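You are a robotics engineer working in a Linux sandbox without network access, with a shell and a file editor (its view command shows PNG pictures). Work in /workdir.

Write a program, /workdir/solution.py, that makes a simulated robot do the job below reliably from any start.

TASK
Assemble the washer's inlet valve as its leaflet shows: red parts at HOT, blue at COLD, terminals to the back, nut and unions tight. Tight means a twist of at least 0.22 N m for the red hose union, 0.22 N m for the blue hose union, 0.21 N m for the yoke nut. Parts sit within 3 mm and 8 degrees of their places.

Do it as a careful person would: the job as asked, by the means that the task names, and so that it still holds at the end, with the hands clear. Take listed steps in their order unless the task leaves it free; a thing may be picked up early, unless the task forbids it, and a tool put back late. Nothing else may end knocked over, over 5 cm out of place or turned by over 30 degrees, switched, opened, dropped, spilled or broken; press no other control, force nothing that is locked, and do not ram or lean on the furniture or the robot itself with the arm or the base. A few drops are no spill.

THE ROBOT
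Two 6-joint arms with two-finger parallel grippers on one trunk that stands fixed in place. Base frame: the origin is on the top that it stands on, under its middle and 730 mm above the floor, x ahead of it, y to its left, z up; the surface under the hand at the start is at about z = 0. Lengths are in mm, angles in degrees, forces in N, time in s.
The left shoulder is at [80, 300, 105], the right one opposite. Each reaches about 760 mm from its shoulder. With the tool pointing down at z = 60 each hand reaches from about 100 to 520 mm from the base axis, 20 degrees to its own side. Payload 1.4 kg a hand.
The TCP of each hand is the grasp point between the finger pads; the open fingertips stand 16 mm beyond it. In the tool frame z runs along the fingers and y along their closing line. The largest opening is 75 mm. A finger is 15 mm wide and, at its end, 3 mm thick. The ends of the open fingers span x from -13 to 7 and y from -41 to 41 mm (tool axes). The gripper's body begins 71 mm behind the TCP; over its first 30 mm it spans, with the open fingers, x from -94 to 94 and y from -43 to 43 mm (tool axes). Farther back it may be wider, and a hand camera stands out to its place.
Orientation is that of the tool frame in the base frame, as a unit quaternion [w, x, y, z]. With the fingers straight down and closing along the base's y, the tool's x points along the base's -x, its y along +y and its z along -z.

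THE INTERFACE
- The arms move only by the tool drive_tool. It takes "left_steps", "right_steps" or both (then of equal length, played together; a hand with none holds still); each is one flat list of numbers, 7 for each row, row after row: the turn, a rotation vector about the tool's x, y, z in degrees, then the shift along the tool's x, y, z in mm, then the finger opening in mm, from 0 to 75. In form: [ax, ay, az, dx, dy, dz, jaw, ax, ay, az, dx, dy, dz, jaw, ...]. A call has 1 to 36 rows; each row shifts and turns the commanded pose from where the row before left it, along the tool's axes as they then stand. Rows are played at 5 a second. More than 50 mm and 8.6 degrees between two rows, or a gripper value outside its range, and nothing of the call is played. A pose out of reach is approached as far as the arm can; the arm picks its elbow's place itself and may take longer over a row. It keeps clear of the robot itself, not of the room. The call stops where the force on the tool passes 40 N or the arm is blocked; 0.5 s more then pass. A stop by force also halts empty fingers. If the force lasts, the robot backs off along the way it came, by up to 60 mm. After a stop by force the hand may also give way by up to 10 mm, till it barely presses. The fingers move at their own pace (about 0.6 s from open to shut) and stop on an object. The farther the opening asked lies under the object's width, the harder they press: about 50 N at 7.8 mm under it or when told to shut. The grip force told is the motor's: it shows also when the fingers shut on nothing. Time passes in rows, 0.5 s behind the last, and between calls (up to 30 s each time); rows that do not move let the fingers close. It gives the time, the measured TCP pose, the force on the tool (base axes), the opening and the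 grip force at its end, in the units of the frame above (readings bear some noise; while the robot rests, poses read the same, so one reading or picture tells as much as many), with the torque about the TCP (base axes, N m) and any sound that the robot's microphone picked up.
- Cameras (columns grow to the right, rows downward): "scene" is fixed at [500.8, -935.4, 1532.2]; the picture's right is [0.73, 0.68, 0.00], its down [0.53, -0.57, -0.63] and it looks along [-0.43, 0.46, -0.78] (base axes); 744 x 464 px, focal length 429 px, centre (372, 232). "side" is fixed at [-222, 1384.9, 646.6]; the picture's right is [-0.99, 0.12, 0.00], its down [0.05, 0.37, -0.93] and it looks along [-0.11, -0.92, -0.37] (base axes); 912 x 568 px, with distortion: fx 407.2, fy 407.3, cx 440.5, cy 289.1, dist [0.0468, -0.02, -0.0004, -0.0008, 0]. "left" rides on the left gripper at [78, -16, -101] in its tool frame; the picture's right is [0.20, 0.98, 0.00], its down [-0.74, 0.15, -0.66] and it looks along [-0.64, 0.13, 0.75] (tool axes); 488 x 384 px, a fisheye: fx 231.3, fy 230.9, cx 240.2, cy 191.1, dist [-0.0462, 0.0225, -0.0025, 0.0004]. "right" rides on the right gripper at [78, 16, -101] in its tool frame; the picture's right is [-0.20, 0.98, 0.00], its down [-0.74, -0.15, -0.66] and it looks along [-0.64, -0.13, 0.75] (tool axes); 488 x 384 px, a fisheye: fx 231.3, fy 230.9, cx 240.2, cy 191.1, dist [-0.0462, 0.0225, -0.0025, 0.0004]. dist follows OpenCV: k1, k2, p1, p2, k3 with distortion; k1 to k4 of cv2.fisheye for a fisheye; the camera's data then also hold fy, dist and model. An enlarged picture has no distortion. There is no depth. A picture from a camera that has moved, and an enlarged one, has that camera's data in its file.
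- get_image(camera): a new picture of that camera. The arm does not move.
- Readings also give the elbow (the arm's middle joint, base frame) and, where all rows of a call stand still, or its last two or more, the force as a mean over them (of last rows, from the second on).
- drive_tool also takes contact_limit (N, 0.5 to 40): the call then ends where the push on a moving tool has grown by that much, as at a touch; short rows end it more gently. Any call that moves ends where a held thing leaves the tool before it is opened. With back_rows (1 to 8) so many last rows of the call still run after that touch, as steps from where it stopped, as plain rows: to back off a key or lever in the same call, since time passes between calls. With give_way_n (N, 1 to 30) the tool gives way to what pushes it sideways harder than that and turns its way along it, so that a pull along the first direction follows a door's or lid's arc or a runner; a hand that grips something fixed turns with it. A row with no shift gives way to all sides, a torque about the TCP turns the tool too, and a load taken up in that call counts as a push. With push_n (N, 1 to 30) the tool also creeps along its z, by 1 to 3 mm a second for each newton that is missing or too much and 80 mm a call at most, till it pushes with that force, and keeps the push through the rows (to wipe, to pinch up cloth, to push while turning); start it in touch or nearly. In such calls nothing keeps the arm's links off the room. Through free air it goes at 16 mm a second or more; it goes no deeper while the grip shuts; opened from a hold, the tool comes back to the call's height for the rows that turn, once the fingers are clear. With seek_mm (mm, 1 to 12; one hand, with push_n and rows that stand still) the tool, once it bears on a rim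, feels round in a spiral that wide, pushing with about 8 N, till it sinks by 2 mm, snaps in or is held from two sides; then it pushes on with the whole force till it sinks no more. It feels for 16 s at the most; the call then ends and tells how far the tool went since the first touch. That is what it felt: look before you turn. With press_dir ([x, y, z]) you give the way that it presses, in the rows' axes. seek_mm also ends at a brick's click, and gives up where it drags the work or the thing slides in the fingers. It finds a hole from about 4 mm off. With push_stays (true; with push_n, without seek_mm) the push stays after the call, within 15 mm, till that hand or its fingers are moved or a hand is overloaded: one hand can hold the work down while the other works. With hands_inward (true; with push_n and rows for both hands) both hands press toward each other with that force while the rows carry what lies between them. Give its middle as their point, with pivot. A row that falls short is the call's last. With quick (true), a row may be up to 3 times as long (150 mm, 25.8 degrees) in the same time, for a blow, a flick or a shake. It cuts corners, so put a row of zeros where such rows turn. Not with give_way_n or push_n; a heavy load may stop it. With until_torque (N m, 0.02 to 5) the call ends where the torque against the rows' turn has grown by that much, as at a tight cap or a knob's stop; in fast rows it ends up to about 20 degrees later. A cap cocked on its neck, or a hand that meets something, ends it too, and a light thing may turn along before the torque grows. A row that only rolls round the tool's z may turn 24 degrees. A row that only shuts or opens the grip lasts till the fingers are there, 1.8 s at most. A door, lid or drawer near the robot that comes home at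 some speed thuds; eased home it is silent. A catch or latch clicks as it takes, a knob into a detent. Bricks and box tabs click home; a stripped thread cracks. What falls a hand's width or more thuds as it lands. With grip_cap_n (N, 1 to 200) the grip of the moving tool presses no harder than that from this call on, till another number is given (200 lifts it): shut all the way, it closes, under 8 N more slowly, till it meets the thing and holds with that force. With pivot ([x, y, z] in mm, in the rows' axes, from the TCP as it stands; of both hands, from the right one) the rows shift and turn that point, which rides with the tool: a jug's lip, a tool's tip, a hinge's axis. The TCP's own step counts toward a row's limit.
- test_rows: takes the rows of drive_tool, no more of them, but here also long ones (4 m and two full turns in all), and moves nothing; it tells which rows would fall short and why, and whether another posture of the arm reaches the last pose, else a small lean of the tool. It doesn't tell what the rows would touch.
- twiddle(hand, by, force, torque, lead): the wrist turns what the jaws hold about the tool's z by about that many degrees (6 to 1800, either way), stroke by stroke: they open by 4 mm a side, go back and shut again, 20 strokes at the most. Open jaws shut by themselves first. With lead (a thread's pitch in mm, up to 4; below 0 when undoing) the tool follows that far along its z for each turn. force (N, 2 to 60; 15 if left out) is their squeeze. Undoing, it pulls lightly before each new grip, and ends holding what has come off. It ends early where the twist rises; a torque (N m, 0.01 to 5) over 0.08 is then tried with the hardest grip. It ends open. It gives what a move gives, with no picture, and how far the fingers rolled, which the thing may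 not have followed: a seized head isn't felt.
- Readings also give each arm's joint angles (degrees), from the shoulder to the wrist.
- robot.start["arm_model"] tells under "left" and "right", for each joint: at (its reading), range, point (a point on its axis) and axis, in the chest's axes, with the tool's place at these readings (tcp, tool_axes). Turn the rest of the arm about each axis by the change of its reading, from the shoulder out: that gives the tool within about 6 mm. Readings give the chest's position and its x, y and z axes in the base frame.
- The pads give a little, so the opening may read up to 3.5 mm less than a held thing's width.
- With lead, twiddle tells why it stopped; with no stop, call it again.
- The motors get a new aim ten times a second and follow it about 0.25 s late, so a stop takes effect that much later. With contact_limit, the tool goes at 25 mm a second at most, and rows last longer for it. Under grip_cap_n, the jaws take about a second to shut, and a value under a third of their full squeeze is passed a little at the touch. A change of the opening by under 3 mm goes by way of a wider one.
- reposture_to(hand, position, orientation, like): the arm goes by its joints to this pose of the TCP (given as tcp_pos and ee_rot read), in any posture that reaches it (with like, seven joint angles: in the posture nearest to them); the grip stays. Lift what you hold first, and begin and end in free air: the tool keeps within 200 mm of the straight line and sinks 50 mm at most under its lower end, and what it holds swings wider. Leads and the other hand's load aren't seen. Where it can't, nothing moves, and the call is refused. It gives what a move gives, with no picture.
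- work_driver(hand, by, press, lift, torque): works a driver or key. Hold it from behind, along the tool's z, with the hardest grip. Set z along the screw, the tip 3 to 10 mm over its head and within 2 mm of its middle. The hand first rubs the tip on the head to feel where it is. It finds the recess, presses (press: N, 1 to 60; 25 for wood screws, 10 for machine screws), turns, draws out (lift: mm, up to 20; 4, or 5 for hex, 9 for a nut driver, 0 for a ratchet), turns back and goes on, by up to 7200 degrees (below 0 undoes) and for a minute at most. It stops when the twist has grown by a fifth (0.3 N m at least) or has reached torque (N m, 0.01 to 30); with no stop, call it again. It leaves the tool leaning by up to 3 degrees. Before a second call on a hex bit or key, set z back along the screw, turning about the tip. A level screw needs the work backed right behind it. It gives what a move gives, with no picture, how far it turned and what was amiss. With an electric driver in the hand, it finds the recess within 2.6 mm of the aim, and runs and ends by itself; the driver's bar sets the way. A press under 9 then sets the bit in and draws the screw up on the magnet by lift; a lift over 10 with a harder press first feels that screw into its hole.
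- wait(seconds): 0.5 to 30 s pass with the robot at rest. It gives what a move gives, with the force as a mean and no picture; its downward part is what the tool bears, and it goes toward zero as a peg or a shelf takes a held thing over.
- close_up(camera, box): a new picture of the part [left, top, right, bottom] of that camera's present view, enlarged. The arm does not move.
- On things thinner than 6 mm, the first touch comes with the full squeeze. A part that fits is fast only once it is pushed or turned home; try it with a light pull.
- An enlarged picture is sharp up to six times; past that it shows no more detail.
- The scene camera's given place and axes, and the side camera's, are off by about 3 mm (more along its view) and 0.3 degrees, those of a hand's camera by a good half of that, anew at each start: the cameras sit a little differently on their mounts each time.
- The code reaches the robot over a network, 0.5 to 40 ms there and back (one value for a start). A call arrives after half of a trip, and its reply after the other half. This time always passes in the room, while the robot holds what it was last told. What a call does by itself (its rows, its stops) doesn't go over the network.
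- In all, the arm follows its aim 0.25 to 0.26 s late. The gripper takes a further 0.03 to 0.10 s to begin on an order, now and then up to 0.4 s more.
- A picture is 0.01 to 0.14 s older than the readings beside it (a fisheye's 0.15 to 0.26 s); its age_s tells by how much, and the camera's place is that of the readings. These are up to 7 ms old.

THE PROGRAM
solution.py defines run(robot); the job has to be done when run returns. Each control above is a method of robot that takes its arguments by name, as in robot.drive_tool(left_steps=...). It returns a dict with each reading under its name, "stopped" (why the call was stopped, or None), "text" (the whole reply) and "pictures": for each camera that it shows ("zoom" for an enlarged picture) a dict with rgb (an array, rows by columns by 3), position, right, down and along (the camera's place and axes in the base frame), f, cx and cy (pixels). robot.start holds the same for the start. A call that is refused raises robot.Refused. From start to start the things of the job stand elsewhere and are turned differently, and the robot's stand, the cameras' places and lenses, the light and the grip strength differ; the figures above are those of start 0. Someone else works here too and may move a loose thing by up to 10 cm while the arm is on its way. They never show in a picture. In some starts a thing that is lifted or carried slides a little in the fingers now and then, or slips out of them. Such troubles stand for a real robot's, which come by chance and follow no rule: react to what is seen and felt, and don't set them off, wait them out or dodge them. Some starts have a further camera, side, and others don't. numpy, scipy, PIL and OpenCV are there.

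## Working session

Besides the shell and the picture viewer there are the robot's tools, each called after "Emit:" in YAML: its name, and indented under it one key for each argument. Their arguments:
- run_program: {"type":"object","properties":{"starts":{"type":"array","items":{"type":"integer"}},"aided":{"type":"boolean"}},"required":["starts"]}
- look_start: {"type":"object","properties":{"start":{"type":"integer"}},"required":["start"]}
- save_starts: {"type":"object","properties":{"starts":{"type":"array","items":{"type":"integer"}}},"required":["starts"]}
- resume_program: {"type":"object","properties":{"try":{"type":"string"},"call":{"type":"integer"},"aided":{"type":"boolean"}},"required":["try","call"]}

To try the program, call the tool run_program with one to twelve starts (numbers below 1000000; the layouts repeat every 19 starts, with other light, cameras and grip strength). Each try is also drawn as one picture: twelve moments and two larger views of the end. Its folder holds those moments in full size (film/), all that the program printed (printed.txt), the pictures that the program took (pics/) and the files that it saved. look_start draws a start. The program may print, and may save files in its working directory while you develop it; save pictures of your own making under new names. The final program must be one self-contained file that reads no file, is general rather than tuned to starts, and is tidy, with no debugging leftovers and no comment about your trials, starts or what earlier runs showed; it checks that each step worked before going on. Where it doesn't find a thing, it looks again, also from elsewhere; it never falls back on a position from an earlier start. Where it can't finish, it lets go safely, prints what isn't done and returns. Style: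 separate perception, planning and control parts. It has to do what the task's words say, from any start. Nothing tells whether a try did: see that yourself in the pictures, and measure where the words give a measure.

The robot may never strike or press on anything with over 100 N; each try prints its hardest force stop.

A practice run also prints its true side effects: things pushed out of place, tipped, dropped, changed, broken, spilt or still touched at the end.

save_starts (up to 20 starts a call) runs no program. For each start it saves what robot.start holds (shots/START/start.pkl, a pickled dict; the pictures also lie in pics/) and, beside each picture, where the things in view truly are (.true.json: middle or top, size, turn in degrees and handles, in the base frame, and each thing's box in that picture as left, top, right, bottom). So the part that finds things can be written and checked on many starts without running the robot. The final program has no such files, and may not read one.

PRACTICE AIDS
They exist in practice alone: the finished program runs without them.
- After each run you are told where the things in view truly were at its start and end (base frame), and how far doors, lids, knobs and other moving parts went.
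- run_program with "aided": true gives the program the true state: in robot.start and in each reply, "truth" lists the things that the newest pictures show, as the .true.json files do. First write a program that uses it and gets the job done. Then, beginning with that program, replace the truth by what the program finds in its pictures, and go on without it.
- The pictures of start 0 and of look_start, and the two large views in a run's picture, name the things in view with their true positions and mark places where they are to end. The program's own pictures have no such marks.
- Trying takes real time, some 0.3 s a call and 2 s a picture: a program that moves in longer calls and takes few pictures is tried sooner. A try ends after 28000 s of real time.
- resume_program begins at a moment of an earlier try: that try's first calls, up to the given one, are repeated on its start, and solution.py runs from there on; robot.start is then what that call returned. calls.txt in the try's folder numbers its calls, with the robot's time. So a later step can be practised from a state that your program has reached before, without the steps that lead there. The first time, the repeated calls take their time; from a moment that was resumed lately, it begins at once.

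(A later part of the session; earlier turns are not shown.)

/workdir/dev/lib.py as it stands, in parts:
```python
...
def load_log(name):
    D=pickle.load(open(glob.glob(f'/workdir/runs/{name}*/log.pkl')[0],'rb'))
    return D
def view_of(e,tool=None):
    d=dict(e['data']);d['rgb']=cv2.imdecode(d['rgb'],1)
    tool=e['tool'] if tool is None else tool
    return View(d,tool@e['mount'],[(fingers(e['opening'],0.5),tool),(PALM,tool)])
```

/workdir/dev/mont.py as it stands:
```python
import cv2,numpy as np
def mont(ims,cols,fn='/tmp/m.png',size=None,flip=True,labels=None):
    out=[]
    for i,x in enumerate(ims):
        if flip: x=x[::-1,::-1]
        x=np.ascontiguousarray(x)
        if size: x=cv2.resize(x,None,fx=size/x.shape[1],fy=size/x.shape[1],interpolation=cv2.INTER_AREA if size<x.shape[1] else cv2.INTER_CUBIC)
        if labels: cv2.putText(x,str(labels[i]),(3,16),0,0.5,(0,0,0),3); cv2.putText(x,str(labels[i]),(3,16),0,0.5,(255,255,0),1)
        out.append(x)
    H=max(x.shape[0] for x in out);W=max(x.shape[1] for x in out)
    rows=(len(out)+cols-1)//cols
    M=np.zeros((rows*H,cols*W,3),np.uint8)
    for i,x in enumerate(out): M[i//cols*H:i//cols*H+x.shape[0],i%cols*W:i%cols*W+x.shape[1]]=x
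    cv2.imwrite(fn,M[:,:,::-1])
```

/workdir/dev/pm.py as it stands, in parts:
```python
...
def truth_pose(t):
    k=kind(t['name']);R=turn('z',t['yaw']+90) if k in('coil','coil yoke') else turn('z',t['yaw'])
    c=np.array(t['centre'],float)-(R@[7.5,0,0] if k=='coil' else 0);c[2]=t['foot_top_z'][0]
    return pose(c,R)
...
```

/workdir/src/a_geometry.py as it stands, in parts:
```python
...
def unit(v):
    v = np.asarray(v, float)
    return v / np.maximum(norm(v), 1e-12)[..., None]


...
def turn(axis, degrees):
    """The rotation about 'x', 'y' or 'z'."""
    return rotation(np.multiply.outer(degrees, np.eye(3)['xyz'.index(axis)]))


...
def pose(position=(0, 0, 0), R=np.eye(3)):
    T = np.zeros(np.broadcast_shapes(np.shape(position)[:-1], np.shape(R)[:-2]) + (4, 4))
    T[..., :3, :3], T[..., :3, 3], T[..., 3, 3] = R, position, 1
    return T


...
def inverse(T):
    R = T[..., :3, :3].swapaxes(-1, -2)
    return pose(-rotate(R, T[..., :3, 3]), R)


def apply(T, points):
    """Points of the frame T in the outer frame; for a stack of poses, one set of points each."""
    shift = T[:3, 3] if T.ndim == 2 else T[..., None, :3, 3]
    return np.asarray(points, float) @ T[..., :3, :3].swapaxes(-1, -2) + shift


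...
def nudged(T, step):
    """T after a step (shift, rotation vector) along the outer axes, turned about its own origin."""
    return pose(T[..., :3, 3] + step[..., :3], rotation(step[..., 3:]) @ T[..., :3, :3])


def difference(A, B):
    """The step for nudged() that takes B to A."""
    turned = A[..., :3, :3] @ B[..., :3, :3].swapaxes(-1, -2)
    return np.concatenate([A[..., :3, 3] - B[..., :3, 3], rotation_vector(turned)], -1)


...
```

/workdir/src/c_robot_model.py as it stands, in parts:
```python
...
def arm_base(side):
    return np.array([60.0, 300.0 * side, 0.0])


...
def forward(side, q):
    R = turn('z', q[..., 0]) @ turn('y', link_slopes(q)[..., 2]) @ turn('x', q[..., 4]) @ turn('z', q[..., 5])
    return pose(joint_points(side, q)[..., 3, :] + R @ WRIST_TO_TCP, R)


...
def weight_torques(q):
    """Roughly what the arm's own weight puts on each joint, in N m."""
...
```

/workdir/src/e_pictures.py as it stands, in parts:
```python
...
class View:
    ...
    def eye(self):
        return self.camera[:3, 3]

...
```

```bash
cd /workdir; cat dev/lib.py dev/pm.py dev/tail_log.py dev/x1.py dev/u2.py
```

```text
import sys,pickle,os,time,glob,json
for f in sorted(glob.glob('/workdir/src/*.py')): exec(compile(open(f).read(),f,'exec'))
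from mont import *
np.set_printoptions(precision=2,suppress=True,linewidth=170)
def load_start(s): return pickle.load(open(f'/workdir/shots/{s%19}/start.pkl','rb'))
class FakeRobot:
    def __init__(s,n): s.start=load_start(n)
def overlay(view,items,scale=1,col=(0,255,0)):
    im=cv2.resize(view.rgb,None,fx=scale,fy=scale,interpolation=cv2.INTER_CUBIC)
    for shape,T in items:
        for u in view.outline(shape,T,3/scale/view.scale(T[:3,3]))[1]:
            x,y=np.round((u+.5)*scale-.5).astype(int); im[y,x]=col
    return im
def truth(s):
    out={}
    for f in glob.glob(f'/workdir/shots/{s%19}/pics/*.true.json'):
        for t in json.load(open(f))['things']: out[(t['name'],tuple(t['centre']))]=t
    return list(out.values())
def load_log(name):
    D=pickle.load(open(glob.glob(f'/workdir/runs/{name}*/log.pkl')[0],'rb'))
    return D
def view_of(e,tool=None):
    d=dict(e['data']);d['rgb']=cv2.imdecode(d['rgb'],1)
    tool=e['tool'] if tool is None else tool
    return View(d,tool@e['mount'],[(fingers(e['opening'],0.5),tool),(PALM,tool)])
from lib import *
M={}
M['diaphragm']=(dict(r=13,h=7.4,cr=8.3,H=15.05,b=5.35,c=0.5),lambda p:Shape([lathe([(p['r'],0),(p['r'],p['h'])],'black'),lathe([(p['cr'],p['h']),(p['cr'],p['H']-p['c']),(p['cr']-p['c'],p['H']),(p['b'],p['H']),(p['b'],p['h'])],'white')],[circle(p['cr'],p['h']),circle(p['b'],p['H']),circle(p['b'],p['h'])]))
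M['plunger']=(dict(r=5,H=28,c=.8,c0=.8),lambda p:Shape([lathe([(p['r']-p['c0'],0),(p['r'],p['c0']),(p['r'],p['H']-p['c']),(p['r']-p['c'],p['H'])],'steel')],[circle(p['r'],p['H']-p['c'])]))
M['plunger guide']=(dict(r=16,h=4,tr=11,th=38,tc=1.,tcz=2.,pr=4.7,H=46,c=1,cz=2.5),lambda p:Shape([lathe([(p['r'],0),(p['r'],p['h']),(p['tr'],p['h']),(p['tr'],p['th']-p['tcz']),(p['tr']-p['tc'],p['th']),(p['pr'],p['th']),(p['pr'],p['H']-p['cz']),(p['pr']-p['c'],p['H'])],'yellow')],[circle(p['r'],p['h']),circle(p['tr']-p['tc'],p['th'])]))
def strainer(p):
    zs=[p['z0']+k*p['dz'] for k in range(4)]
    return Shape([lathe([(p['ri'],0),(p['ri'],p['H'])],'steel')]+[lathe([(p['r'],z),(p['r'],z+p['t'])],'white') for z in zs],[circle(p['ri'],p['H'])]+[circle(p['ri'],z+p['t']) for z in zs[:3]])
M['strainer']=(dict(r=8.5,H=31,ri=7.9,z0=.5,dz=9.5,t=1.4),strainer)
M['hose washer']=(dict(r=12.5,ri=8.7,H=3.5,c=.5),lambda p:Shape([lathe([(p['ri'],0),(p['r'],0),(p['r'],p['H']-p['c']),(p['r']-p['c'],p['H']),(p['ri'],p['H']),(p['ri'],0.01)],'orange')],[circle(p['ri'],p['H']),circle(p['ri'],0.02)]))
M['hose union']=(dict(r=17.8,h=15,c=2.,cz=2.5,dr=13.6,dz=21,nr=6,bz=24,b2=7.2,b1z=26,b2z=38.5,tr=5.9,H=45,bi=4.4,r0=17.8,ri=14),lambda p:Shape([lathe([(p['r0'],0),(p['r'],p['h']),(p['r']-p['c'],p['h']+p['cz'])],'red'),lathe([(p['dr'],p['h']+p['cz']),(p['dr'],p['dz']),(p['nr'],p['bz']),(p['b2'],p['b1z']),(p['b2'],p['b2z']),(p['tr'],p['H'])],'brass')],[circle(p['dr'],p['dz']),circle(p['bi'],p['H']),circle(p['ri'],0)]))
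M['yoke nut']=(dict(r=13.4,a=.75,z0=6,h=15.3,c=1.6,cr=8,H=17,ir=5.5,ia=.35,b=3.2),lambda p:Shape([Solid([circle(p['cr'],0),circle(p['cr'],p['z0']),circle(p['r'],p['z0'],lobes=p['a']),circle(p['r'],p['h'],lobes=p['a']),circle(p['r']-p['c'],p['H'],lobes=p['a'])],'black')],[circle(p['ir'],p['H'],lobes=p['ia']),circle(p['b'],p['H'])]))
M['coil']=(dict(w=19,cr=5,H=33.7,b=11.9,f=.5,ty=10.1,tx=25.4,t0=14,t1=26),lambda p:Shape([Solid([rounded(p['w']-d,p['w']-d,p['cr']-d,z) for d,z in((p['f'],0),(0,p['f']),(0,p['H']-p['f']),(p['f'],p['H']))],'red'),box((19,p['tx']),(-p['ty'],p['ty']),(p['t0'],p['t1']),'black')],[circle(p['b'],p['H']),rounded(p['w']-.2,p['w']-.2,p['cr'],p['H']-.1)]))
M['coil yoke']=(dict(l=62,w=13,H=4,hy=40,hr=5.45,c=3.4),lambda p:Shape([box((-p['w'],p['w']),(-p['l'],p['l']),(p['H']-.3,p['H']),'steel')],[circle(p['hr'],p['H'],0,p['hy']),circle(p['hr'],p['H'],0,-p['hy']),circle(p['c'],p['H'])]))
def kind(n): return n.replace('red ','').replace('blue ','')
def truth_pose(t):
    k=kind(t['name']);R=turn('z',t['yaw']+90) if k in('coil','coil yoke') else turn('z',t['yaw'])
    c=np.array(t['centre'],float)-(R@[7.5,0,0] if k=='coil' else 0);c[2]=t['foot_top_z'][0]
    return pose(c,R)
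def ori_maps(view,cell):
    im=cv2.resize(view.rgb,None,fx=1/cell,fy=1/cell,interpolation=cv2.INTER_AREA)
    gx,gy=colour_gradients(lab_colours(im),.7)
    return [np.pad(saturating(np.maximum(norm(gx*cos(a)+gy*sin(a))-1.5*norm(gy*cos(a)-gx*sin(a)),0),2),60) for a in range(0,180,15)]
def search(sh,view,Ts,rng=20):
    sc=view.scale(Ts[0][:3,3]);cell=max(1,round(sc*.7));R=min(59,int(rng*sc/cell))
    maps=ori_maps(view,cell);res=[]
    for T in Ts:
        P,uv,n,w=view.outline(sh,T,2.)
        if len(P)<10: continue
        c=np.round((uv+.5)/cell-.5).astype(int)+60;b=np.round(heading(n)/15).astype(int)%12
        S=np.zeros((2*R+1,2*R+1),np.float32)
        for (x,y),k,ww in zip(c,b,w): S+=ww*maps[k][y-R:y+R+1,x-R:x+R+1]
        S/=w.sum()+1e-9;j,i=np.unravel_index(S.argmax(),S.shape)
        ray=view.rays(view.project(T[:3,3])+np.array([i-R,j-R])*cell)
        res.append((S.max(),pose(view.eye+ray*norm(T[:3,3]-view.eye),T[:3,:3])))
    res.sort(key=lambda r:-r[0]);return res


# ---- development only ----
import pickle, time, traceback
np.set_printoptions(precision=2, suppress=True, linewidth=170)
LOG, TAG, NCALL = [], {}, [0]
class Spy:
    def __init__(s, robot):
        s.robot, s.start, s.Refused = robot, robot.start, robot.Refused
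    def __getattr__(s, name):
        def call(**kw):
            NCALL[0] += 1
            s.last = r = getattr(s.robot, name)(**kw)
            if 't' in r: s.t = r['t']
            if r.get('stopped'): print('   [%d] stopped:' % NCALL[0], r['stopped'])
            lines = [l for l in r.get('text', '').split('\n') if not l.startswith(('left_', 'right_', 't:', 'chest')) and 'joints allow' not in l]
            if lines and name not in ('get_image', 'close_up'): print('   [%d]' % NCALL[0], name, ' | '.join(lines)[:400])
            return r
        return call
def _logged(method):
    def wrapped(self, *a, **k):
        v = method(self, *a, **k)
        data = dict(list(self.robot.last['pictures'].values())[0])
        data['rgb'] = cv2.imencode('.png', np.ascontiguousarray(data['rgb']), [cv2.IMWRITE_PNG_COMPRESSION, 1])[1]
        LOG.append(dict(TAG, data=data, side=self.side, q=self.q, opening=self.opening, mount=self.mount, tool=self.tool, call=NCALL[0],
                        valve=self.calibration.valve, truth=self.robot.last.get('truth'), args=a))
        v.index = len(LOG) - 1
        return v
    return wrapped
Arm.picture, Arm.close_up = _logged(Arm.picture), _logged(Arm.close_up)
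def dump(**more):
    pickle.dump(dict(log=LOG, **more), open('log.pkl', 'wb'))
BLANKET = Shape([box((-100, 800), (-700, 700), (0, 58))])
def go(arm, tool, relief):
    stops = plan_route(arm, arm.readings_for(tool), relief)
    if stops is None: raise Trouble('no route')
    arm.travel(stops)
def varied(arm, tools, count):
    q = arm.readings_for(tools); chosen = [np.argmin(norm(q - arm.q))]
    while len(chosen) < count:
        chosen.append(np.argmax(norm(q[:, None] - q[chosen]).min(1)))
    out, here = [], arm.q
    while chosen:
        i = min(chosen, key=lambda i: norm(q[i] - here)); chosen.remove(i); out.append(tools[i]); here = q[i]
    return out
def park(arm, relief):
    go(arm, arm.tool_at(np.array([arm.side * 25, -20, 105, 70, 0, 0.])), relief)
def sight_valve(arm, cal, wide=False):
    v = arm.close_up(cal.valve[:3, 3], 230)
    f = best_fit(VALVE, cal.valve, [v], doubt(5, 1.5), (8, 4, 2, 1, .6), 12, 0.6)
    d = difference(f.pose, cal.valve)
    if f.score > 0.5: cal.learn(arm.side, arm.q, f)
    print(arm.name, 'valve', round(f.score, 2), d, 'q', arm.q)
def opening(robot):
    cal = Calibration(); arms = [Arm(robot, h, cal) for h in SIDES]
    relief = Relief([(BLANKET, np.eye(4))])
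    TAG.update(tag='valve')
    for arm in arms:
        go(arm, lookouts(arm, np.array([400, 20, VALVE_TOP]), [330], [0], [18])[0], relief)
        f = find_valve(arm.picture()); print(arm.name, arm.tool[:3, 3], f.score, f.pose[:3, 3])
        cal.learn(arm.side, arm.q, f)
        relief = Relief([(BLANKET, np.eye(4))] + [(s, cal.valve) for s in (VALVE, LEAFLET)])
        tools = lookouts(arm, cal.valve[:3, 3], [210, 250, 290], [-70, -35, 0, 35, 70], [0, 12, 25], [-20, 0, 20])
        tools = tools[usable(arm, tools, relief, 18) & (tools[:, 2, 3] > 150)]
        for T in varied(arm, tools, 7):
            go(arm, T, relief); sight_valve(arm, cal)
        print(cal.valve[:3, 3], heading(cal.valve[:3, 0]), cal.errors[arm.side])
        park(arm, relief)
    return cal, arms, relief
def experiment(robot):
    t0 = time.time()
    cal, arms, relief = opening(robot); print('real', time.time() - t0, robot.t)
    seen = {}
    for arm in arms:
        TAG.update(tag='survey')
        for x, y in [(510, 110), (510, 330), (350, 330), (190, 330), (190, 110), (350, 110)]:
            P = np.array([cal.valve[0, 3] - 419 + x, cal.valve[1, 3] + y * arm.side, 20])
            tools = lookouts(arm, P, [220, 260, 300], [-100, -75, -50, -25, 0, 25, 50, 75, 100], [-20, -10, 0, 10, 20], [-20, 0, 20])
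            tools = tools[usable(arm, tools, relief, 18)]
            eyes = (tools @ arm.mount)[:, :3, 3]
            slant = angle_between(eyes - P, UP)
            i = np.argmin(slant - 0.15 * eyes[:, 2] + 0.1 * norm(arm.readings_for(tools) - arm.q))
            go(arm, tools[i], relief); print('survey', P, len(tools), slant[i], arm.q, arm.tool[:3, 3])
            arm.close_up(P, 280); arm.picture()
            for t in robot.last['truth']: seen[t['name'], tuple(t['centre'])] = t
        print('real', time.time() - t0, robot.t)
        for t in seen.values():
            P = np.array(t['centre'])
            if (P[1] - cal.valve[1, 3]) * arm.side < 0 or t['tilt'] or t['name'] not in 'diaphragm, plunger guide, red coil, blue coil, strainer, hose washer, coil yoke, red hose union, blue hose union, yoke nut': continue
            tools = lookouts(arm, P, [170], [-80, -40, 0, 40, 80], [0, 15, 28], [-25, 0, 25])
            tools = tools[usable(arm, tools, relief, 5)]
            TAG.update(tag='part', thing=t); print(t['name'], len(tools))
            for T in varied(arm, tools, 5) if len(tools) > 5 else []:
                go(arm, T, relief); arm.close_up(P, 150 if 'yoke' in t['name'] and 'coil' in t['name'] else 62)
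        TAG.update(tag='valve')
        tools = lookouts(arm, cal.valve[:3, 3], [190, 230], [-80, -40, 0, 40, 80], [0, 15, 28], [-25, 0, 25])
        tools = tools[usable(arm, tools, relief, 18) & (tools[:, 2, 3] > 135)]
        for T in varied(arm, tools, 6):
            go(arm, T, relief); sight_valve(arm, cal)
        park(arm, relief)
    print('real', time.time() - t0, robot.t, cal.valve[:3, 3], cal.errors)
    dump(errors=cal.errors, valve=cal.valve, sightings=cal.sightings, truth=list(seen.values()))
def run(robot):
    try: experiment(Spy(robot))
    except Exception:
        print(traceback.format_exc()); dump()
from pm import *
D=load_log('011_start5');L=D['log'];cal=Calibration();cal.errors=D['errors'];obs=[];ims=[]
for e in L:
    if e['tag']=='valve' or 'dist' in e['data']: continue
    tool=cal.tool(e['side'],e['q']);v=view_of(e,tool)
    for t in D['truth']:
        k=kind(t['name'])
        if k not in M: continue
        sh=M[k][1](M[k][0]);T=shifted(truth_pose(t),[8,1,0])
        if not v.shows(apply(T,sh.vertices[::7]*1.4)).all(): continue
        Ts=[T@spin(a) for a in (range(0,60,10) if k=='yoke nut' else [0])]
        r=search(sh,v,Ts,12)
        f=Fit(sh,r[0][1],[v],doubt(5,.3),(1.5,.8,.5,.3))
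        print(e['tag'],e['side'],k,round(float(r[0][0]),2),round(f.score,2),f.pose[:3,3]-truth_pose(t)[:3,3],T[:2,3],'q',e['q'][[1,5]].round())
        obs.append((e,k,t,inverse(v.camera)@f.pose,f.score))
pickle.dump(obs,open('/tmp/obs5.pkl','wb'))
```

View /workdir/start0/pics/000_scene.png

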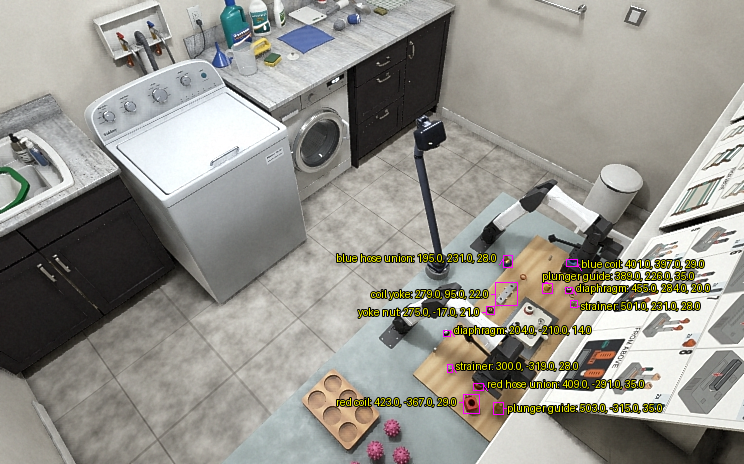

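```bash
cd /workdir; cat dev/mont.py; ls runs runs/011_start5 runs/011_start5/pics | head -120; cat shots/5/pics/000_scene.true.json | head -c 2500
```

```text
import cv2,numpy as np
def mont(ims,cols,fn='/tmp/m.png',size=None,flip=True,labels=None):
    out=[]
    for i,x in enumerate(ims):
        if flip: x=x[::-1,::-1]
        x=np.ascontiguousarray(x)
        if size: x=cv2.resize(x,None,fx=size/x.shape[1],fy=size/x.shape[1],interpolation=cv2.INTER_AREA if size<x.shape[1] else cv2.INTER_CUBIC)
        if labels: cv2.putText(x,str(labels[i]),(3,16),0,0.5,(0,0,0),3); cv2.putText(x,str(labels[i]),(3,16),0,0.5,(255,255,0),1)
        out.append(x)
    H=max(x.shape[0] for x in out);W=max(x.shape[1] for x in out)
    rows=(len(out)+cols-1)//cols
    M=np.zeros((rows*H,cols*W,3),np.uint8)
    for i,x in enumerate(out): M[i//cols*H:i//cols*H+x.shape[0],i%cols*W:i%cols*W+x.shape[1]]=x
    cv2.imwrite(fn,M[:,:,::-1])
runs:
002_start8
003_start0
004_start0
005_start0
006_start7
007_start8
008_start0
009_start4
010_start12
011_start12
011_start5

runs/011_start5:
calls.txt
film
film.png
log.pkl
pics
printed.txt
solution.py

runs/011_start5/pics:
000_left.json
000_left.png
000_right.json
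000_right.png
000_scene.json
000_scene.png
000_side.json
000_side.png
002_left.json
002_left.png
004_zoom.json
004_zoom.png
007_zoom.json
007_zoom.png
009_zoom.json
009_zoom.png
011_zoom.json
011_zoom.png
014_zoom.json
014_zoom.png
016_zoom.json
016_zoom.png
019_zoom.json
019_zoom.png
023_right.json
023_right.png
025_zoom.json
025_zoom.png
027_zoom.json
027_zoom.png
030_zoom.json
030_zoom.png
032_zoom.json
032_zoom.png
035_zoom.json
035_zoom.png
037_zoom.json
037_zoom.png
039_zoom.json
039_zoom.png
043_zoom.json
043_zoom.png
044_left.json
044_left.png
046_zoom.json
046_zoom.png
047_left.json
047_left.png
050_zoom.json
050_zoom.png
051_left.json
051_left.png
053_zoom.json
053_zoom.png
054_left.json
054_left.png
056_zoom.json
056_zoom.png
057_left.json
057_left.png
060_zoom.json
060_zoom.png
061_left.json
061_left.png
063_zoom.json
063_zoom.png
066_zoom.json
066_zoom.png
068_zoom.json
068_zoom.png
071_zoom.json
071_zoom.png
073_zoom.json
073_zoom.png
076_zoom.json
076_zoom.png
078_zoom.json
078_zoom.png
081_zoom.json
081_zoom.png
083_zoom.json
083_zoom.png
086_zoom.json
086_zoom.png
088_zoom.json
088_zoom.png
091_zoom.json
091_zoom.png
093_zoom.json
093_zoom.png
095_zoom.json
095_zoom.png
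098_zoom.json
098_zoom.png
100_zoom.json
100_zoom.png
104_zoom.json
{"time_s": 0.0, "things": [{"name": "diaphragm", "centre": [172.0, 203.0, 20.0], "size": [26.0, 26.0, 16.0], "yaw": 45.0, "tilt": 0, "foot_top_z": [12.0, 28.0], "box": [299, 265, 310, 274]}, {"name": "plunger", "centre": [312.0, 455.0, 26.0], "size": [10.0, 10.0, 28.0], "yaw": 177.0, "tilt": 0, "foot_top_z": [12.0, 40.0], "box": [284, 316, 290, 333]}, {"name": "plunger guide", "centre": [295.0, 287.0, 35.0], "size": [33.0, 31.0, 46.0], "yaw": -127.0, "tilt": 0, "foot_top_z": [12.0, 58.0], "box": [258, 275, 274, 299]}, {"name": "red coil", "centre": [521.0, -253.0, 17.0], "size": [38.0, 53.0, 34.0], "yaw": 119.0, "tilt": 0, "foot_top_z": [0.0, 35.0], "box": [122, 238, 139, 252]}, {"name": "strainer", "centre": [481.0, 439.0, 28.0], "size": [17.0, 17.0, 31.0], "yaw": -52.0, "tilt": 0, "foot_top_z": [12.0, 43.0], "box": [174, 335, 188, 357]}, {"name": "hose washer", "centre": [239.0, 260.0, 22.0], "size": [26.0, 24.0, 4.0], "yaw": -90.0, "tilt": 0, "foot_top_z": [20.0, 24.0], "box": [280, 279, 292, 285]}, {"name": "diaphragm", "centre": [141.0, -66.0, 8.0], "size": [26.0, 26.0, 16.0], "yaw": -53.0, "tilt": 0, "foot_top_z": [0.0, 16.0], "box": [273, 241, 282, 248]}, {"name": "plunger", "centre": [409.0, -207.0, 26.0], "size": [10.0, 10.0, 28.0], "yaw": -38.0, "tilt": 0, "foot_top_z": [12.0, 40.0]}, {"name": "plunger guide", "centre": [396.0, -265.0, 35.0], "size": [33.0, 31.0, 46.0], "yaw": -112.0, "tilt": 0, "foot_top_z": [12.0, 58.0]}, {"name": "blue coil", "centre": [262.0, 408.0, 29.0], "size": [38.0, 53.0, 34.0], "yaw": -84.0, "tilt": 0, "foot_top_z": [12.0, 47.0], "box": [288, 292, 319, 319]}, {"name": "strainer", "centre": [173.0, 100.0, 28.0], "size": [17.0, 17.0, 31.0], "yaw": -62.0, "tilt": 0, "foot_top_z":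 [12.0, 43.0], "box": [284, 248, 291, 261]}, {"name": "coil yoke", "centre": [229.0, 145.0, 22.0], "size": [124.0, 26.0, 4.0], "yaw": -90.0, "tilt": 0, "foot_top_z": [20.0, 24.0], "box": [260, 257, 287, 275]}, {"name": "red hose union", "centre": [192.0, -209.0, 35.0], "size": [36.0, 36.0, 45.0], "yaw": -175.0, "tilt": 0, "foot_top_z": [12.0, 57.0], "box": [240, 220, 253, 236]}, {"name": "blue hose union", "centre": [341.0, 395.0, 35.0], "size": [36.0, 36.0, 45.0], "yaw": -61.0, "tilt": 0, "foot_top_z": [12.0, 57.0], "box": [250, 298, 271, 327]}, {"name": "yoke nut", "centre": [244.0, 30.0, 21.0], "size": [28.0, 28.0, 17.0], "yaw": -151.0, "tilt": 0, "foot_top_z": [12.0, 29.0], "box": [247, 250, 258, 258]}, {"name": "valve body", "centre": [372.0, 
```

```bash
cd /workdir/dev; export OMP_NUM_THREADS=1 OPENBLAS_NUM_THREADS=1; cat > /tmp/a.py <<'E'
import sys; sys.path.insert(0,'/workdir/dev')
from lib import *
D=load_log('011_start5');L=D['log']
ims=[view_of(e).rgb for e in L if e['tag']=='survey' and 'dist' not in e['data']]
mont(ims,4,size=400)
print([ (e['tag'],e.get('thing',{}).get('name')) for e in L if e['tag']=='part'])
E
python3 /tmp/a.py
```

```text
[('part', 'plunger guide'), ('part', 'plunger guide'), ('part', 'plunger guide'), ('part', 'plunger guide'), ('part', 'plunger guide'), ('part', 'blue hose union'), ('part', 'blue hose union'), ('part', 'blue hose union'), ('part', 'blue hose union'), ('part', 'blue hose union'), ('part', 'plunger guide'), ('part', 'plunger guide'), ('part', 'plunger guide'), ('part', 'plunger guide'), ('part', 'plunger guide'), ('part', 'red hose union'), ('part', 'red hose union'), ('part', 'red hose union'), ('part', 'red hose union'), ('part', 'red hose union')]
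```

View /tmp/m.png

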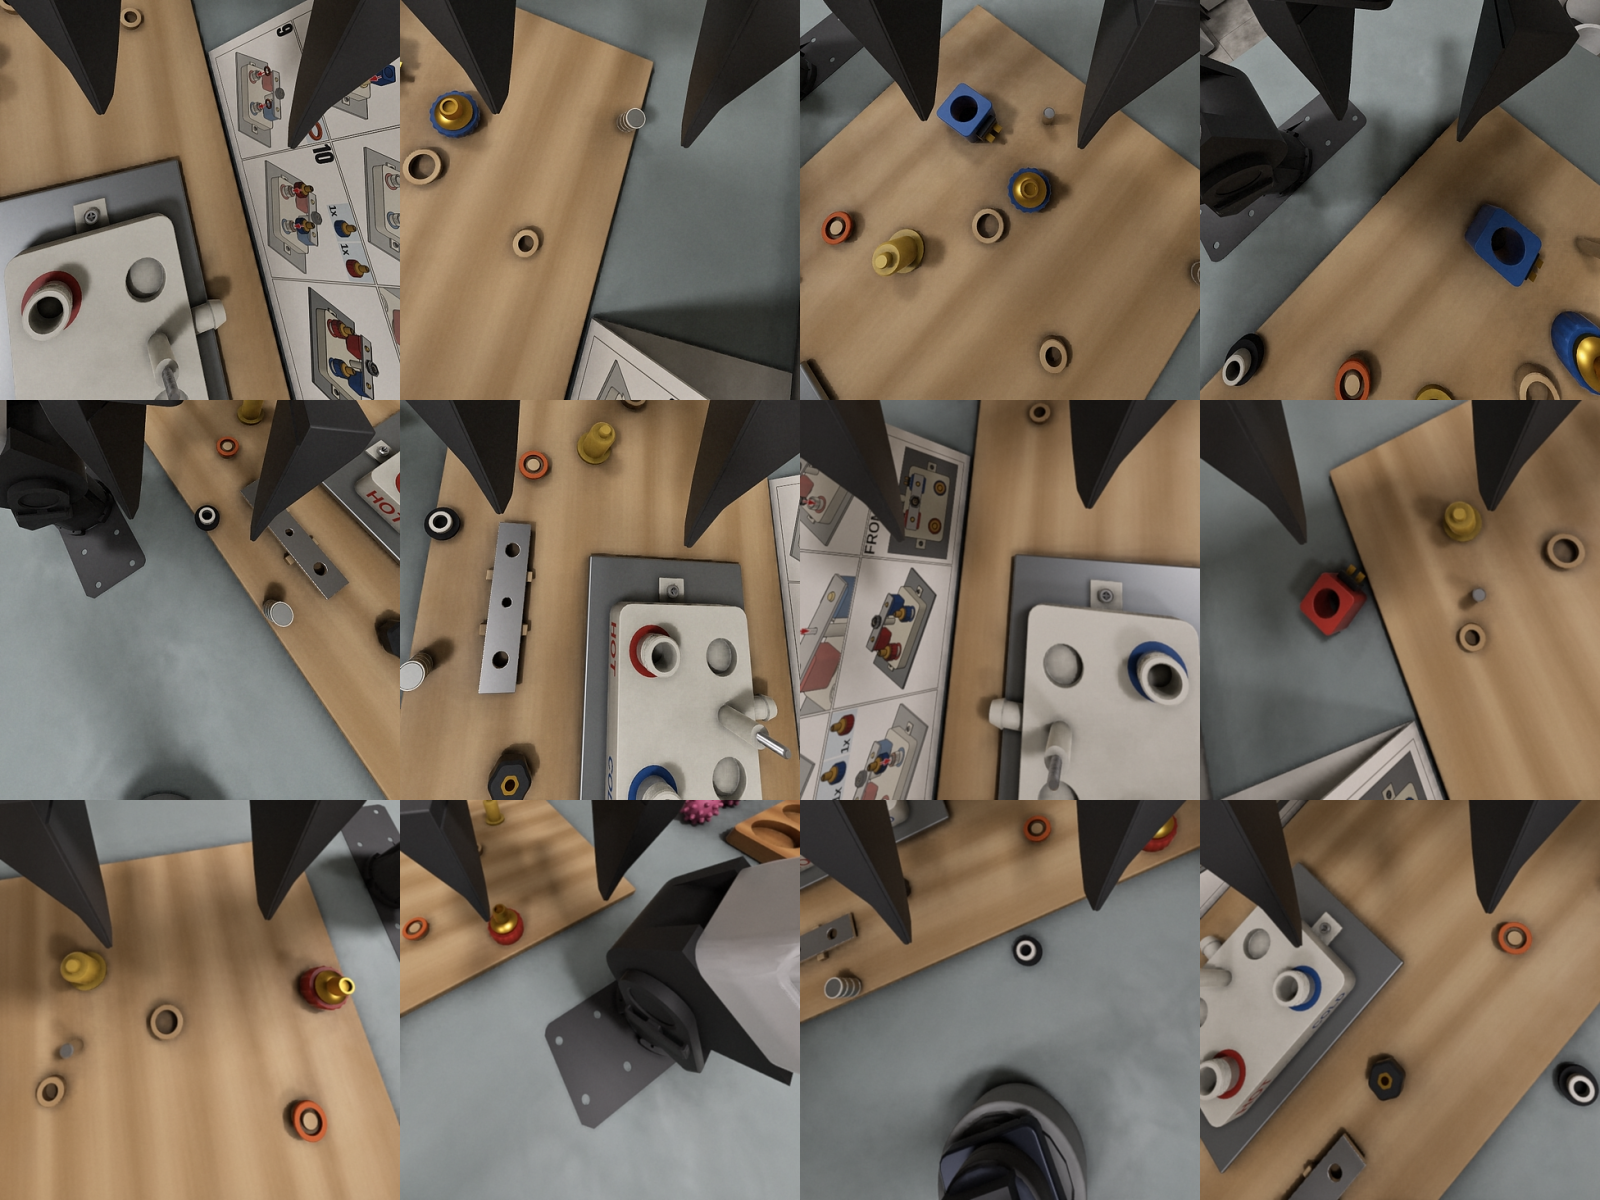

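```bash
cd /workdir/dev; export OMP_NUM_THREADS=1 OPENBLAS_NUM_THREADS=1; ls /tmp/obs5.pkl; cat > u3.py <<'E'
from pm import *
D=load_log('011_start5');obs=pickle.load(open('/tmp/obs5.pkl','rb'))
obs=[o for o in obs if o[4]>.4]
print(len(obs),len(D['sightings']))
S=D['sightings']
sides,qs,seen,weights=map(np.array,zip(*S))
def tool(side,q,e):
    wt=weight_torques(q); wt[...,4]*=-1
    F=forward(side,q+e[:6]+e[6:12]*wt)@nudged(np.eye(4),e[12:18])
    B=pose(arm_base(side))
    return nudged(B,e[18:24])@inverse(B)@F
base=np.r_[1,1,1.5,2.5,2.5,2,.01,.1,.15,.5,.5,.01,.7,.7,.7,.3,.3,.3,np.full(6,.001)]
US=np.r_[np.zeros(6),0,0,0,.5,.5,0,np.zeros(12)]
kinds=sorted({o[1] for o in obs})
def run(spread,useparts,name):
    def res(x,show=False):
        V=pose(x[:3],turn('z',x[3]));E={1:x[4:28],-1:x[28:52]};sc=dict(zip(kinds,x[52:]))
        out=[x[52:]/.03]
        for s in E:
            m=sides==s
            out.append((E[s]-US)/spread)
            off=difference(tool(s,qs[m],E[s])@seen[m],V)
            if show: print('valve rms',s,off.std(0))
            out.append((weights[m]@off[...,None]).ravel())
        r=[]
        for e,k,t,P,score in obs:
            C=tool(e['side'],e['q'],E[e['side']])@e['mount']
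            d=apply(C,P[:3,3]*(1+sc[k]))-truth_pose(t)[:3,3]
            ray=unit(apply(C,P[:3,3])-C[:3,3]);al=d@ray
            r.append((d-al*ray)/.7+al*ray/2)
            if show and useparts: pass
        r=np.array(r)
        if show: print('parts rms (sigma units)',np.sqrt((r**2).mean(0)))
        out.append(r.ravel()*(1 if useparts else 1e-3))
        out.append([(x[2]-47)/2,x[3]/20])
        return np.concatenate(out)
    x0=np.r_[372,70,47,0,US,US,np.zeros(len(kinds))]
    r=least_squares(res,x0,loss='soft_l1',f_scale=2)
    print('==',name,'cost',round(r.cost,1),'valve',r.x[:4]);res(r.x,True)
    for a in (r.x[4:28],r.x[28:52]): print(a[:6],a[6:12],a[12:18],a[18:])
    if useparts: print({k:round(v*100,1) for k,v in zip(kinds,r.x[52:])})
run(base,False,'base, valve only')
run(base,True,'base')
s=base.copy();s[:6]=3;s[6:12]=[.01,.5,.5,1,1,.01]
run(s,False,'wide joints, valve only')
run(s,True,'wide joints')
s[18:]=[3,3,3,.5,.5,.01]
run(s,True,'wide + base')
E
time python3 u3.py
```

```text
/tmp/obs5.pkl
25 28
== base, valve only cost 86.6 valve [377.19  71.44  45.78   0.12]
valve rms 1 [0.44 0.52 0.54 0.11 0.1  0.14]
valve rms -1 [0.39 0.42 0.39 0.11 0.11 0.09]
parts rms (sigma units) [9.03 3.2  2.14]
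[ 0.41  0.33 -0.4  -1.26 -0.35 -0.1 ] [-0.   -0.02  0.08  0.15  0.56 -0.  ] [-0.81 -0.53  0.13 -0.09 -0.26  0.07] [-0. -0.  0.  0. -0.  0.]
[-0.45  0.68 -0.51 -1.21 -0.43 -0.78] [-0.   -0.01  0.01  0.74  1.01 -0.  ] [-0.82  0.36 -0.17 -0.04 -0.05 -0.07] [ 0.  0.  0. -0. -0. -0.]
== base cost 226.5 valve [371.92  70.74  46.67   0.18]
valve rms 1 [0.41 0.69 0.63 0.18 0.11 0.15]
valve rms -1 [0.5  0.46 0.45 0.09 0.13 0.09]
parts rms (sigma units) [2.5  2.17 0.67]
[-0.17 -0.64  1.39 -1.25 -0.37 -0.68] [-0.    0.03 -0.15  0.36  1.12  0.  ] [-0.74 -0.6  -0.68 -0.22 -0.35  0.06] [-0. -0. -0.  0. -0. -0.]
[-0.01 -0.47  0.56 -1.18 -0.4  -0.43] [-0.    0.03  0.03 -0.04  1.16 -0.  ] [-0.85  0.39 -1.41  0.01 -0.07 -0.06] [-0.  0. -0. -0. -0. -0.]
{'coil': np.float64(-1.1), 'coil yoke': np.float64(-1.1), 'diaphragm': np.float64(-0.8), 'hose union': np.float64(0.9), 'hose washer': np.float64(-0.4), 'plunger': np.float64(-0.8), 'plunger guide': np.float64(1.5), 'strainer': np.float64(-0.0), 'yoke nut': np.float64(0.9)}
== wide joints, valve only cost 84.8 valve [377.39  71.3   46.05   0.1 ]
valve rms 1 [0.44 0.52 0.55 0.11 0.1  0.14]
valve rms -1 [0.38 0.43 0.39 0.11 0.12 0.09]
parts rms (sigma units) [9.39 3.29 2.28]
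[ 0.41  0.37 -1.29 -1.12 -0.35 -0.09] [ 0.   -0.01  0.23  0.    0.53 -0.  ] [-0.8  -0.52  0.21 -0.09 -0.26  0.07] [ 0. -0.  0.  0. -0.  0.]
[-0.49  0.69 -0.71 -1.14 -0.43 -0.8 ] [ 0.   -0.01  0.02  0.79  1.06 -0.  ] [-0.82  0.37 -0.08 -0.04 -0.05 -0.06] [-0.  0.  0. -0. -0. -0.]
== wide joints cost 223.2 valve [371.81  70.78  46.74   0.18]
valve rms 1 [0.4  0.71 0.62 0.19 0.12 0.15]
valve rms -1 [0.5  0.46 0.46 0.09 0.13 0.09]
parts rms (sigma units) [2.43 2.2  0.67]
[-0.17 -0.65  1.89 -1.27 -0.37 -0.7 ] [ 0.    0.03 -0.25  0.49  1.17  0.  ] [-0.73 -0.61 -0.66 -0.23 -0.36  0.07] [-0. -0. -0.  0. -0. -0.]
[-0.   -0.52  0.43 -1.14 -0.4  -0.43] [ 0.    0.04  0.05 -0.05  1.24 -0.  ] [-0.86  0.4  -1.24  0.   -0.07 -0.06] [-0.  0. -0. -0. -0. -0.]
{'coil': np.float64(-1.1), 'coil yoke': np.float64(-1.2), 'diaphragm': np.float64(-0.8), 'hose union': np.float64(0.8), 'hose washer': np.float64(-0.4), 'plunger': np.float64(-0.8), 'plunger guide': np.float64(1.5), 'strainer': np.float64(-0.0), 'yoke nut': np.float64(0.9)}
== wide + base cost 93.2 valve [368.6   69.95  46.07   0.05]
valve rms 1 [0.44 0.59 0.37 0.09 0.07 0.12]
valve rms -1 [0.37 0.46 0.4  0.09 0.1  0.1 ]
parts rms (sigma units) [0.81 0.69 0.53]
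[-0.04  0.07 -0.94 -1.02 -0.12 -0.59] [-0.    0.06  0.2   0.46  1.26  0.  ] [-0.83 -0.21  0.35  0.01 -0.23  0.02] [-3.42  0.31 -1.39  0.09 -0.78 -0.  ]
[-0.26  0.21 -0.59 -0.99 -0.71 -0.41] [-0.    0.03  0.11  0.45  1.45  0.  ] [-0.73  0.17 -0.25 -0.09 -0.05 -0.03] [-3.95 -1.3  -0.99 -0.05 -0.62 -0.  ]
{'coil': np.float64(0.0), 'coil yoke': np.float64(-0.5), 'diaphragm': np.float64(-0.6), 'hose union': np.float64(1.2), 'hose washer': np.float64(-0.0), 'plunger': np.float64(-0.1), 'plunger guide': np.float64(2.1), 'strainer': np.float64(0.4), 'yoke nut': np.float64(1.1)}
real	0m49.209s
user	0m49.160s
sys	0m0.028s
```

```bash
cd /workdir/dev; export OMP_NUM_THREADS=1 OPENBLAS_NUM_THREADS=1; cat > u4.py <<'E'
from pm import *
D=load_log('011_start5');obs=pickle.load(open('/tmp/obs5.pkl','rb'))
obs=[o for o in obs if o[4]>.4]
S=D['sightings']
sides,qs,seen,weights=map(np.array,zip(*S))
def tool(side,q,e,W):
    wt=weight_torques(q); wt[...,4]*=-1
    F=forward(side,q+e[:6]+e[6:12]*wt)@nudged(np.eye(4),e[12:18])
    B=pose(arm_base(side))
    return nudged(np.eye(4),W)@nudged(B,e[18:24])@inverse(B)@F
base=np.r_[1,1,1.5,2.5,2.5,2,.01,.1,.15,.5,.7,.01,.7,.7,.7,.3,.3,.3,np.full(6,.001)]
US=np.r_[np.zeros(6),0,0,0,.5,1,0,np.zeros(12)]
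kinds=sorted({o[1] for o in obs})
SC=dict(zip(kinds,np.array([0,-.5,-.6,1.2,0,-.1,2.1,.4,1.1])/100))
os_=np.array([o[0]['side'] for o in obs]);oq=np.array([o[0]['q'] for o in obs]);op=np.array([apply(o[0]['mount'],o[3][:3,3]*(1+SC[o[1]])) for o in obs]);ot=np.array([truth_pose(o[2])[:3,3] for o in obs])
def run(spread,ws,name,use=slice(None),vz=2):
    keep=np.zeros(len(S),bool);keep[use]=True
    def res(x,show=False):
        V=pose(x[:3],turn('z',x[3]));E={1:x[4:28],-1:x[28:52]};W=x[52:58]
        out=[W/ws]
        for s in E:
            m=(sides==s)&keep
            out.append((E[s]-US)/spread)
            off=difference(tool(s,qs[m],E[s],W)@seen[m],V)
            if show: print('valve rms',s,off.std(0))
            out.append((weights[m]@off[...,None]).ravel())
        if show:
            P=np.array([apply(tool(s,q,E[s],W),p) for s,q,p in zip(os_,oq,op)])
            d=apply(inverse(V),P)+[368.6,70,46]-ot
            print('parts err mean',d.mean(0),'rms',np.sqrt((d**2).mean(0)),'max',np.abs(d).max(0))
        out.append([(x[2]-46)/vz,x[3]/20])
        return np.concatenate(out)
    x0=np.r_[372,70,47,0,US,US,np.zeros(6)]
    r=least_squares(res,x0,loss='soft_l1',f_scale=2)
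    print('==',name,'cost',round(r.cost,1),'valve',r.x[:4],'W',r.x[52:]);res(r.x,True)
    for a in (r.x[4:28],r.x[28:52]): print(a[:6],a[6:12],a[12:18],a[18:])
t=np.full(6,1e-3)
run(base,t,'no tilt')
t[3:5]=1
run(base,t,'common tilt')
s=base.copy();s[18:]=[1.5,1.5,1.5,.3,.3,.01]
run(s,t,'common + own')
first=[i for i in range(len(S)) if i<16]
run(base,t,'common tilt, first 16',first)
E
time python3 u4.py
```

```text
== no tilt cost 86.0 valve [377.11  71.4   45.52   0.11] W [-0. -0.  0.  0. -0. -0.]
valve rms 1 [0.44 0.51 0.54 0.11 0.1  0.14]
valve rms -1 [0.4  0.42 0.39 0.1  0.12 0.09]
parts err mean [-2.3  -0.13 -1.12] rms [2.96 2.14 1.77] max [5.19 3.57 4.07]
[ 0.4   0.31 -0.34 -1.29 -0.35 -0.11] [-0.   -0.01  0.08  0.17  0.61 -0.  ] [-0.8  -0.53  0.22 -0.09 -0.27  0.07] [-0. -0.  0.  0. -0.  0.]
[-0.45  0.63 -0.43 -1.24 -0.43 -0.77] [ 0.   -0.01  0.    0.73  1.11  0.  ] [-0.82  0.36 -0.02 -0.04 -0.05 -0.07] [ 0.  0.  0. -0. -0. -0.]
== common tilt cost 66.7 valve [373.6   70.03  46.87   0.06] W [ 0.   -0.   -0.    0.17 -0.58  0.  ]
valve rms 1 [0.42 0.49 0.38 0.09 0.08 0.13]
valve rms -1 [0.37 0.4  0.34 0.09 0.11 0.09]
parts err mean [-1.09  0.21 -0.61] rms [1.64 0.8  1.36] max [2.54 1.68 3.14]
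[ 0.13  0.18  0.02 -1.39 -0.14 -0.42] [-0.    0.02  0.08  0.26  1.1   0.  ] [-0.89 -0.19  0.2   0.03 -0.27  0.02] [-0.  0. -0. -0. -0.  0.]
[-0.36  0.36 -0.02 -1.11 -0.59 -0.55] [-0.    0.02  0.    0.67  1.75  0.  ] [-0.84  0.16 -0.23 -0.09 -0.06 -0.04] [ 0. -0. -0.  0.  0. -0.]
== common + own cost 65.7 valve [373.48  70.61  46.46   0.11] W [-0.    0.   -0.    0.1  -0.55  0.  ]
valve rms 1 [0.42 0.49 0.38 0.09 0.08 0.13]
valve rms -1 [0.38 0.4  0.34 0.08 0.1  0.09]
parts err mean [-0.69  0.12 -0.47] rms [1.28 1.05 1.27] max [2.32 1.9  3.13]
[ 0.1   0.26 -0.06 -1.37 -0.13 -0.51] [0.   0.02 0.09 0.26 1.11 0.  ] [-0.93 -0.19  0.28  0.03 -0.26  0.01] [-0.04  0.85 -0.12  0.07 -0.1   0.  ]
[-0.24  0.45 -0.1  -1.16 -0.6  -0.49] [-0.    0.01  0.    0.69  1.56 -0.  ] [-0.85  0.17 -0.14 -0.09 -0.06 -0.03] [ 0.03 -0.85 -0.13 -0.06  0.04 -0.  ]
== common tilt, first 16 cost 36.4 valve [372.87  69.77  46.92   0.05] W [ 0.   -0.   -0.    0.1  -0.69  0.  ]
valve rms 1 [0.41 0.56 0.37 0.08 0.05 0.13]
valve rms -1 [0.39 0.43 0.27 0.07 0.12 0.05]
parts err mean [-0.61  0.41 -0.51] rms [1.23 0.7  1.24] max [2.17 1.46 2.69]
[ 0.07  0.3   0.21 -1.38 -0.1  -0.44] [0.   0.03 0.02 0.47 1.25 0.  ] [-0.6  -0.38  0.33  0.01 -0.31  0.04] [-0.  0. -0.  0. -0.  0.]
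[-0.4   0.44  0.19 -1.11 -0.72 -0.51] [-0.    0.   -0.    0.6   1.93 -0.  ] [-0.7   0.19 -0.16 -0.12 -0.1  -0.04] [ 0. -0.  0. -0.  0. -0.]
real	0m3.776s
user	0m3.679s
sys	0m0.064s
```

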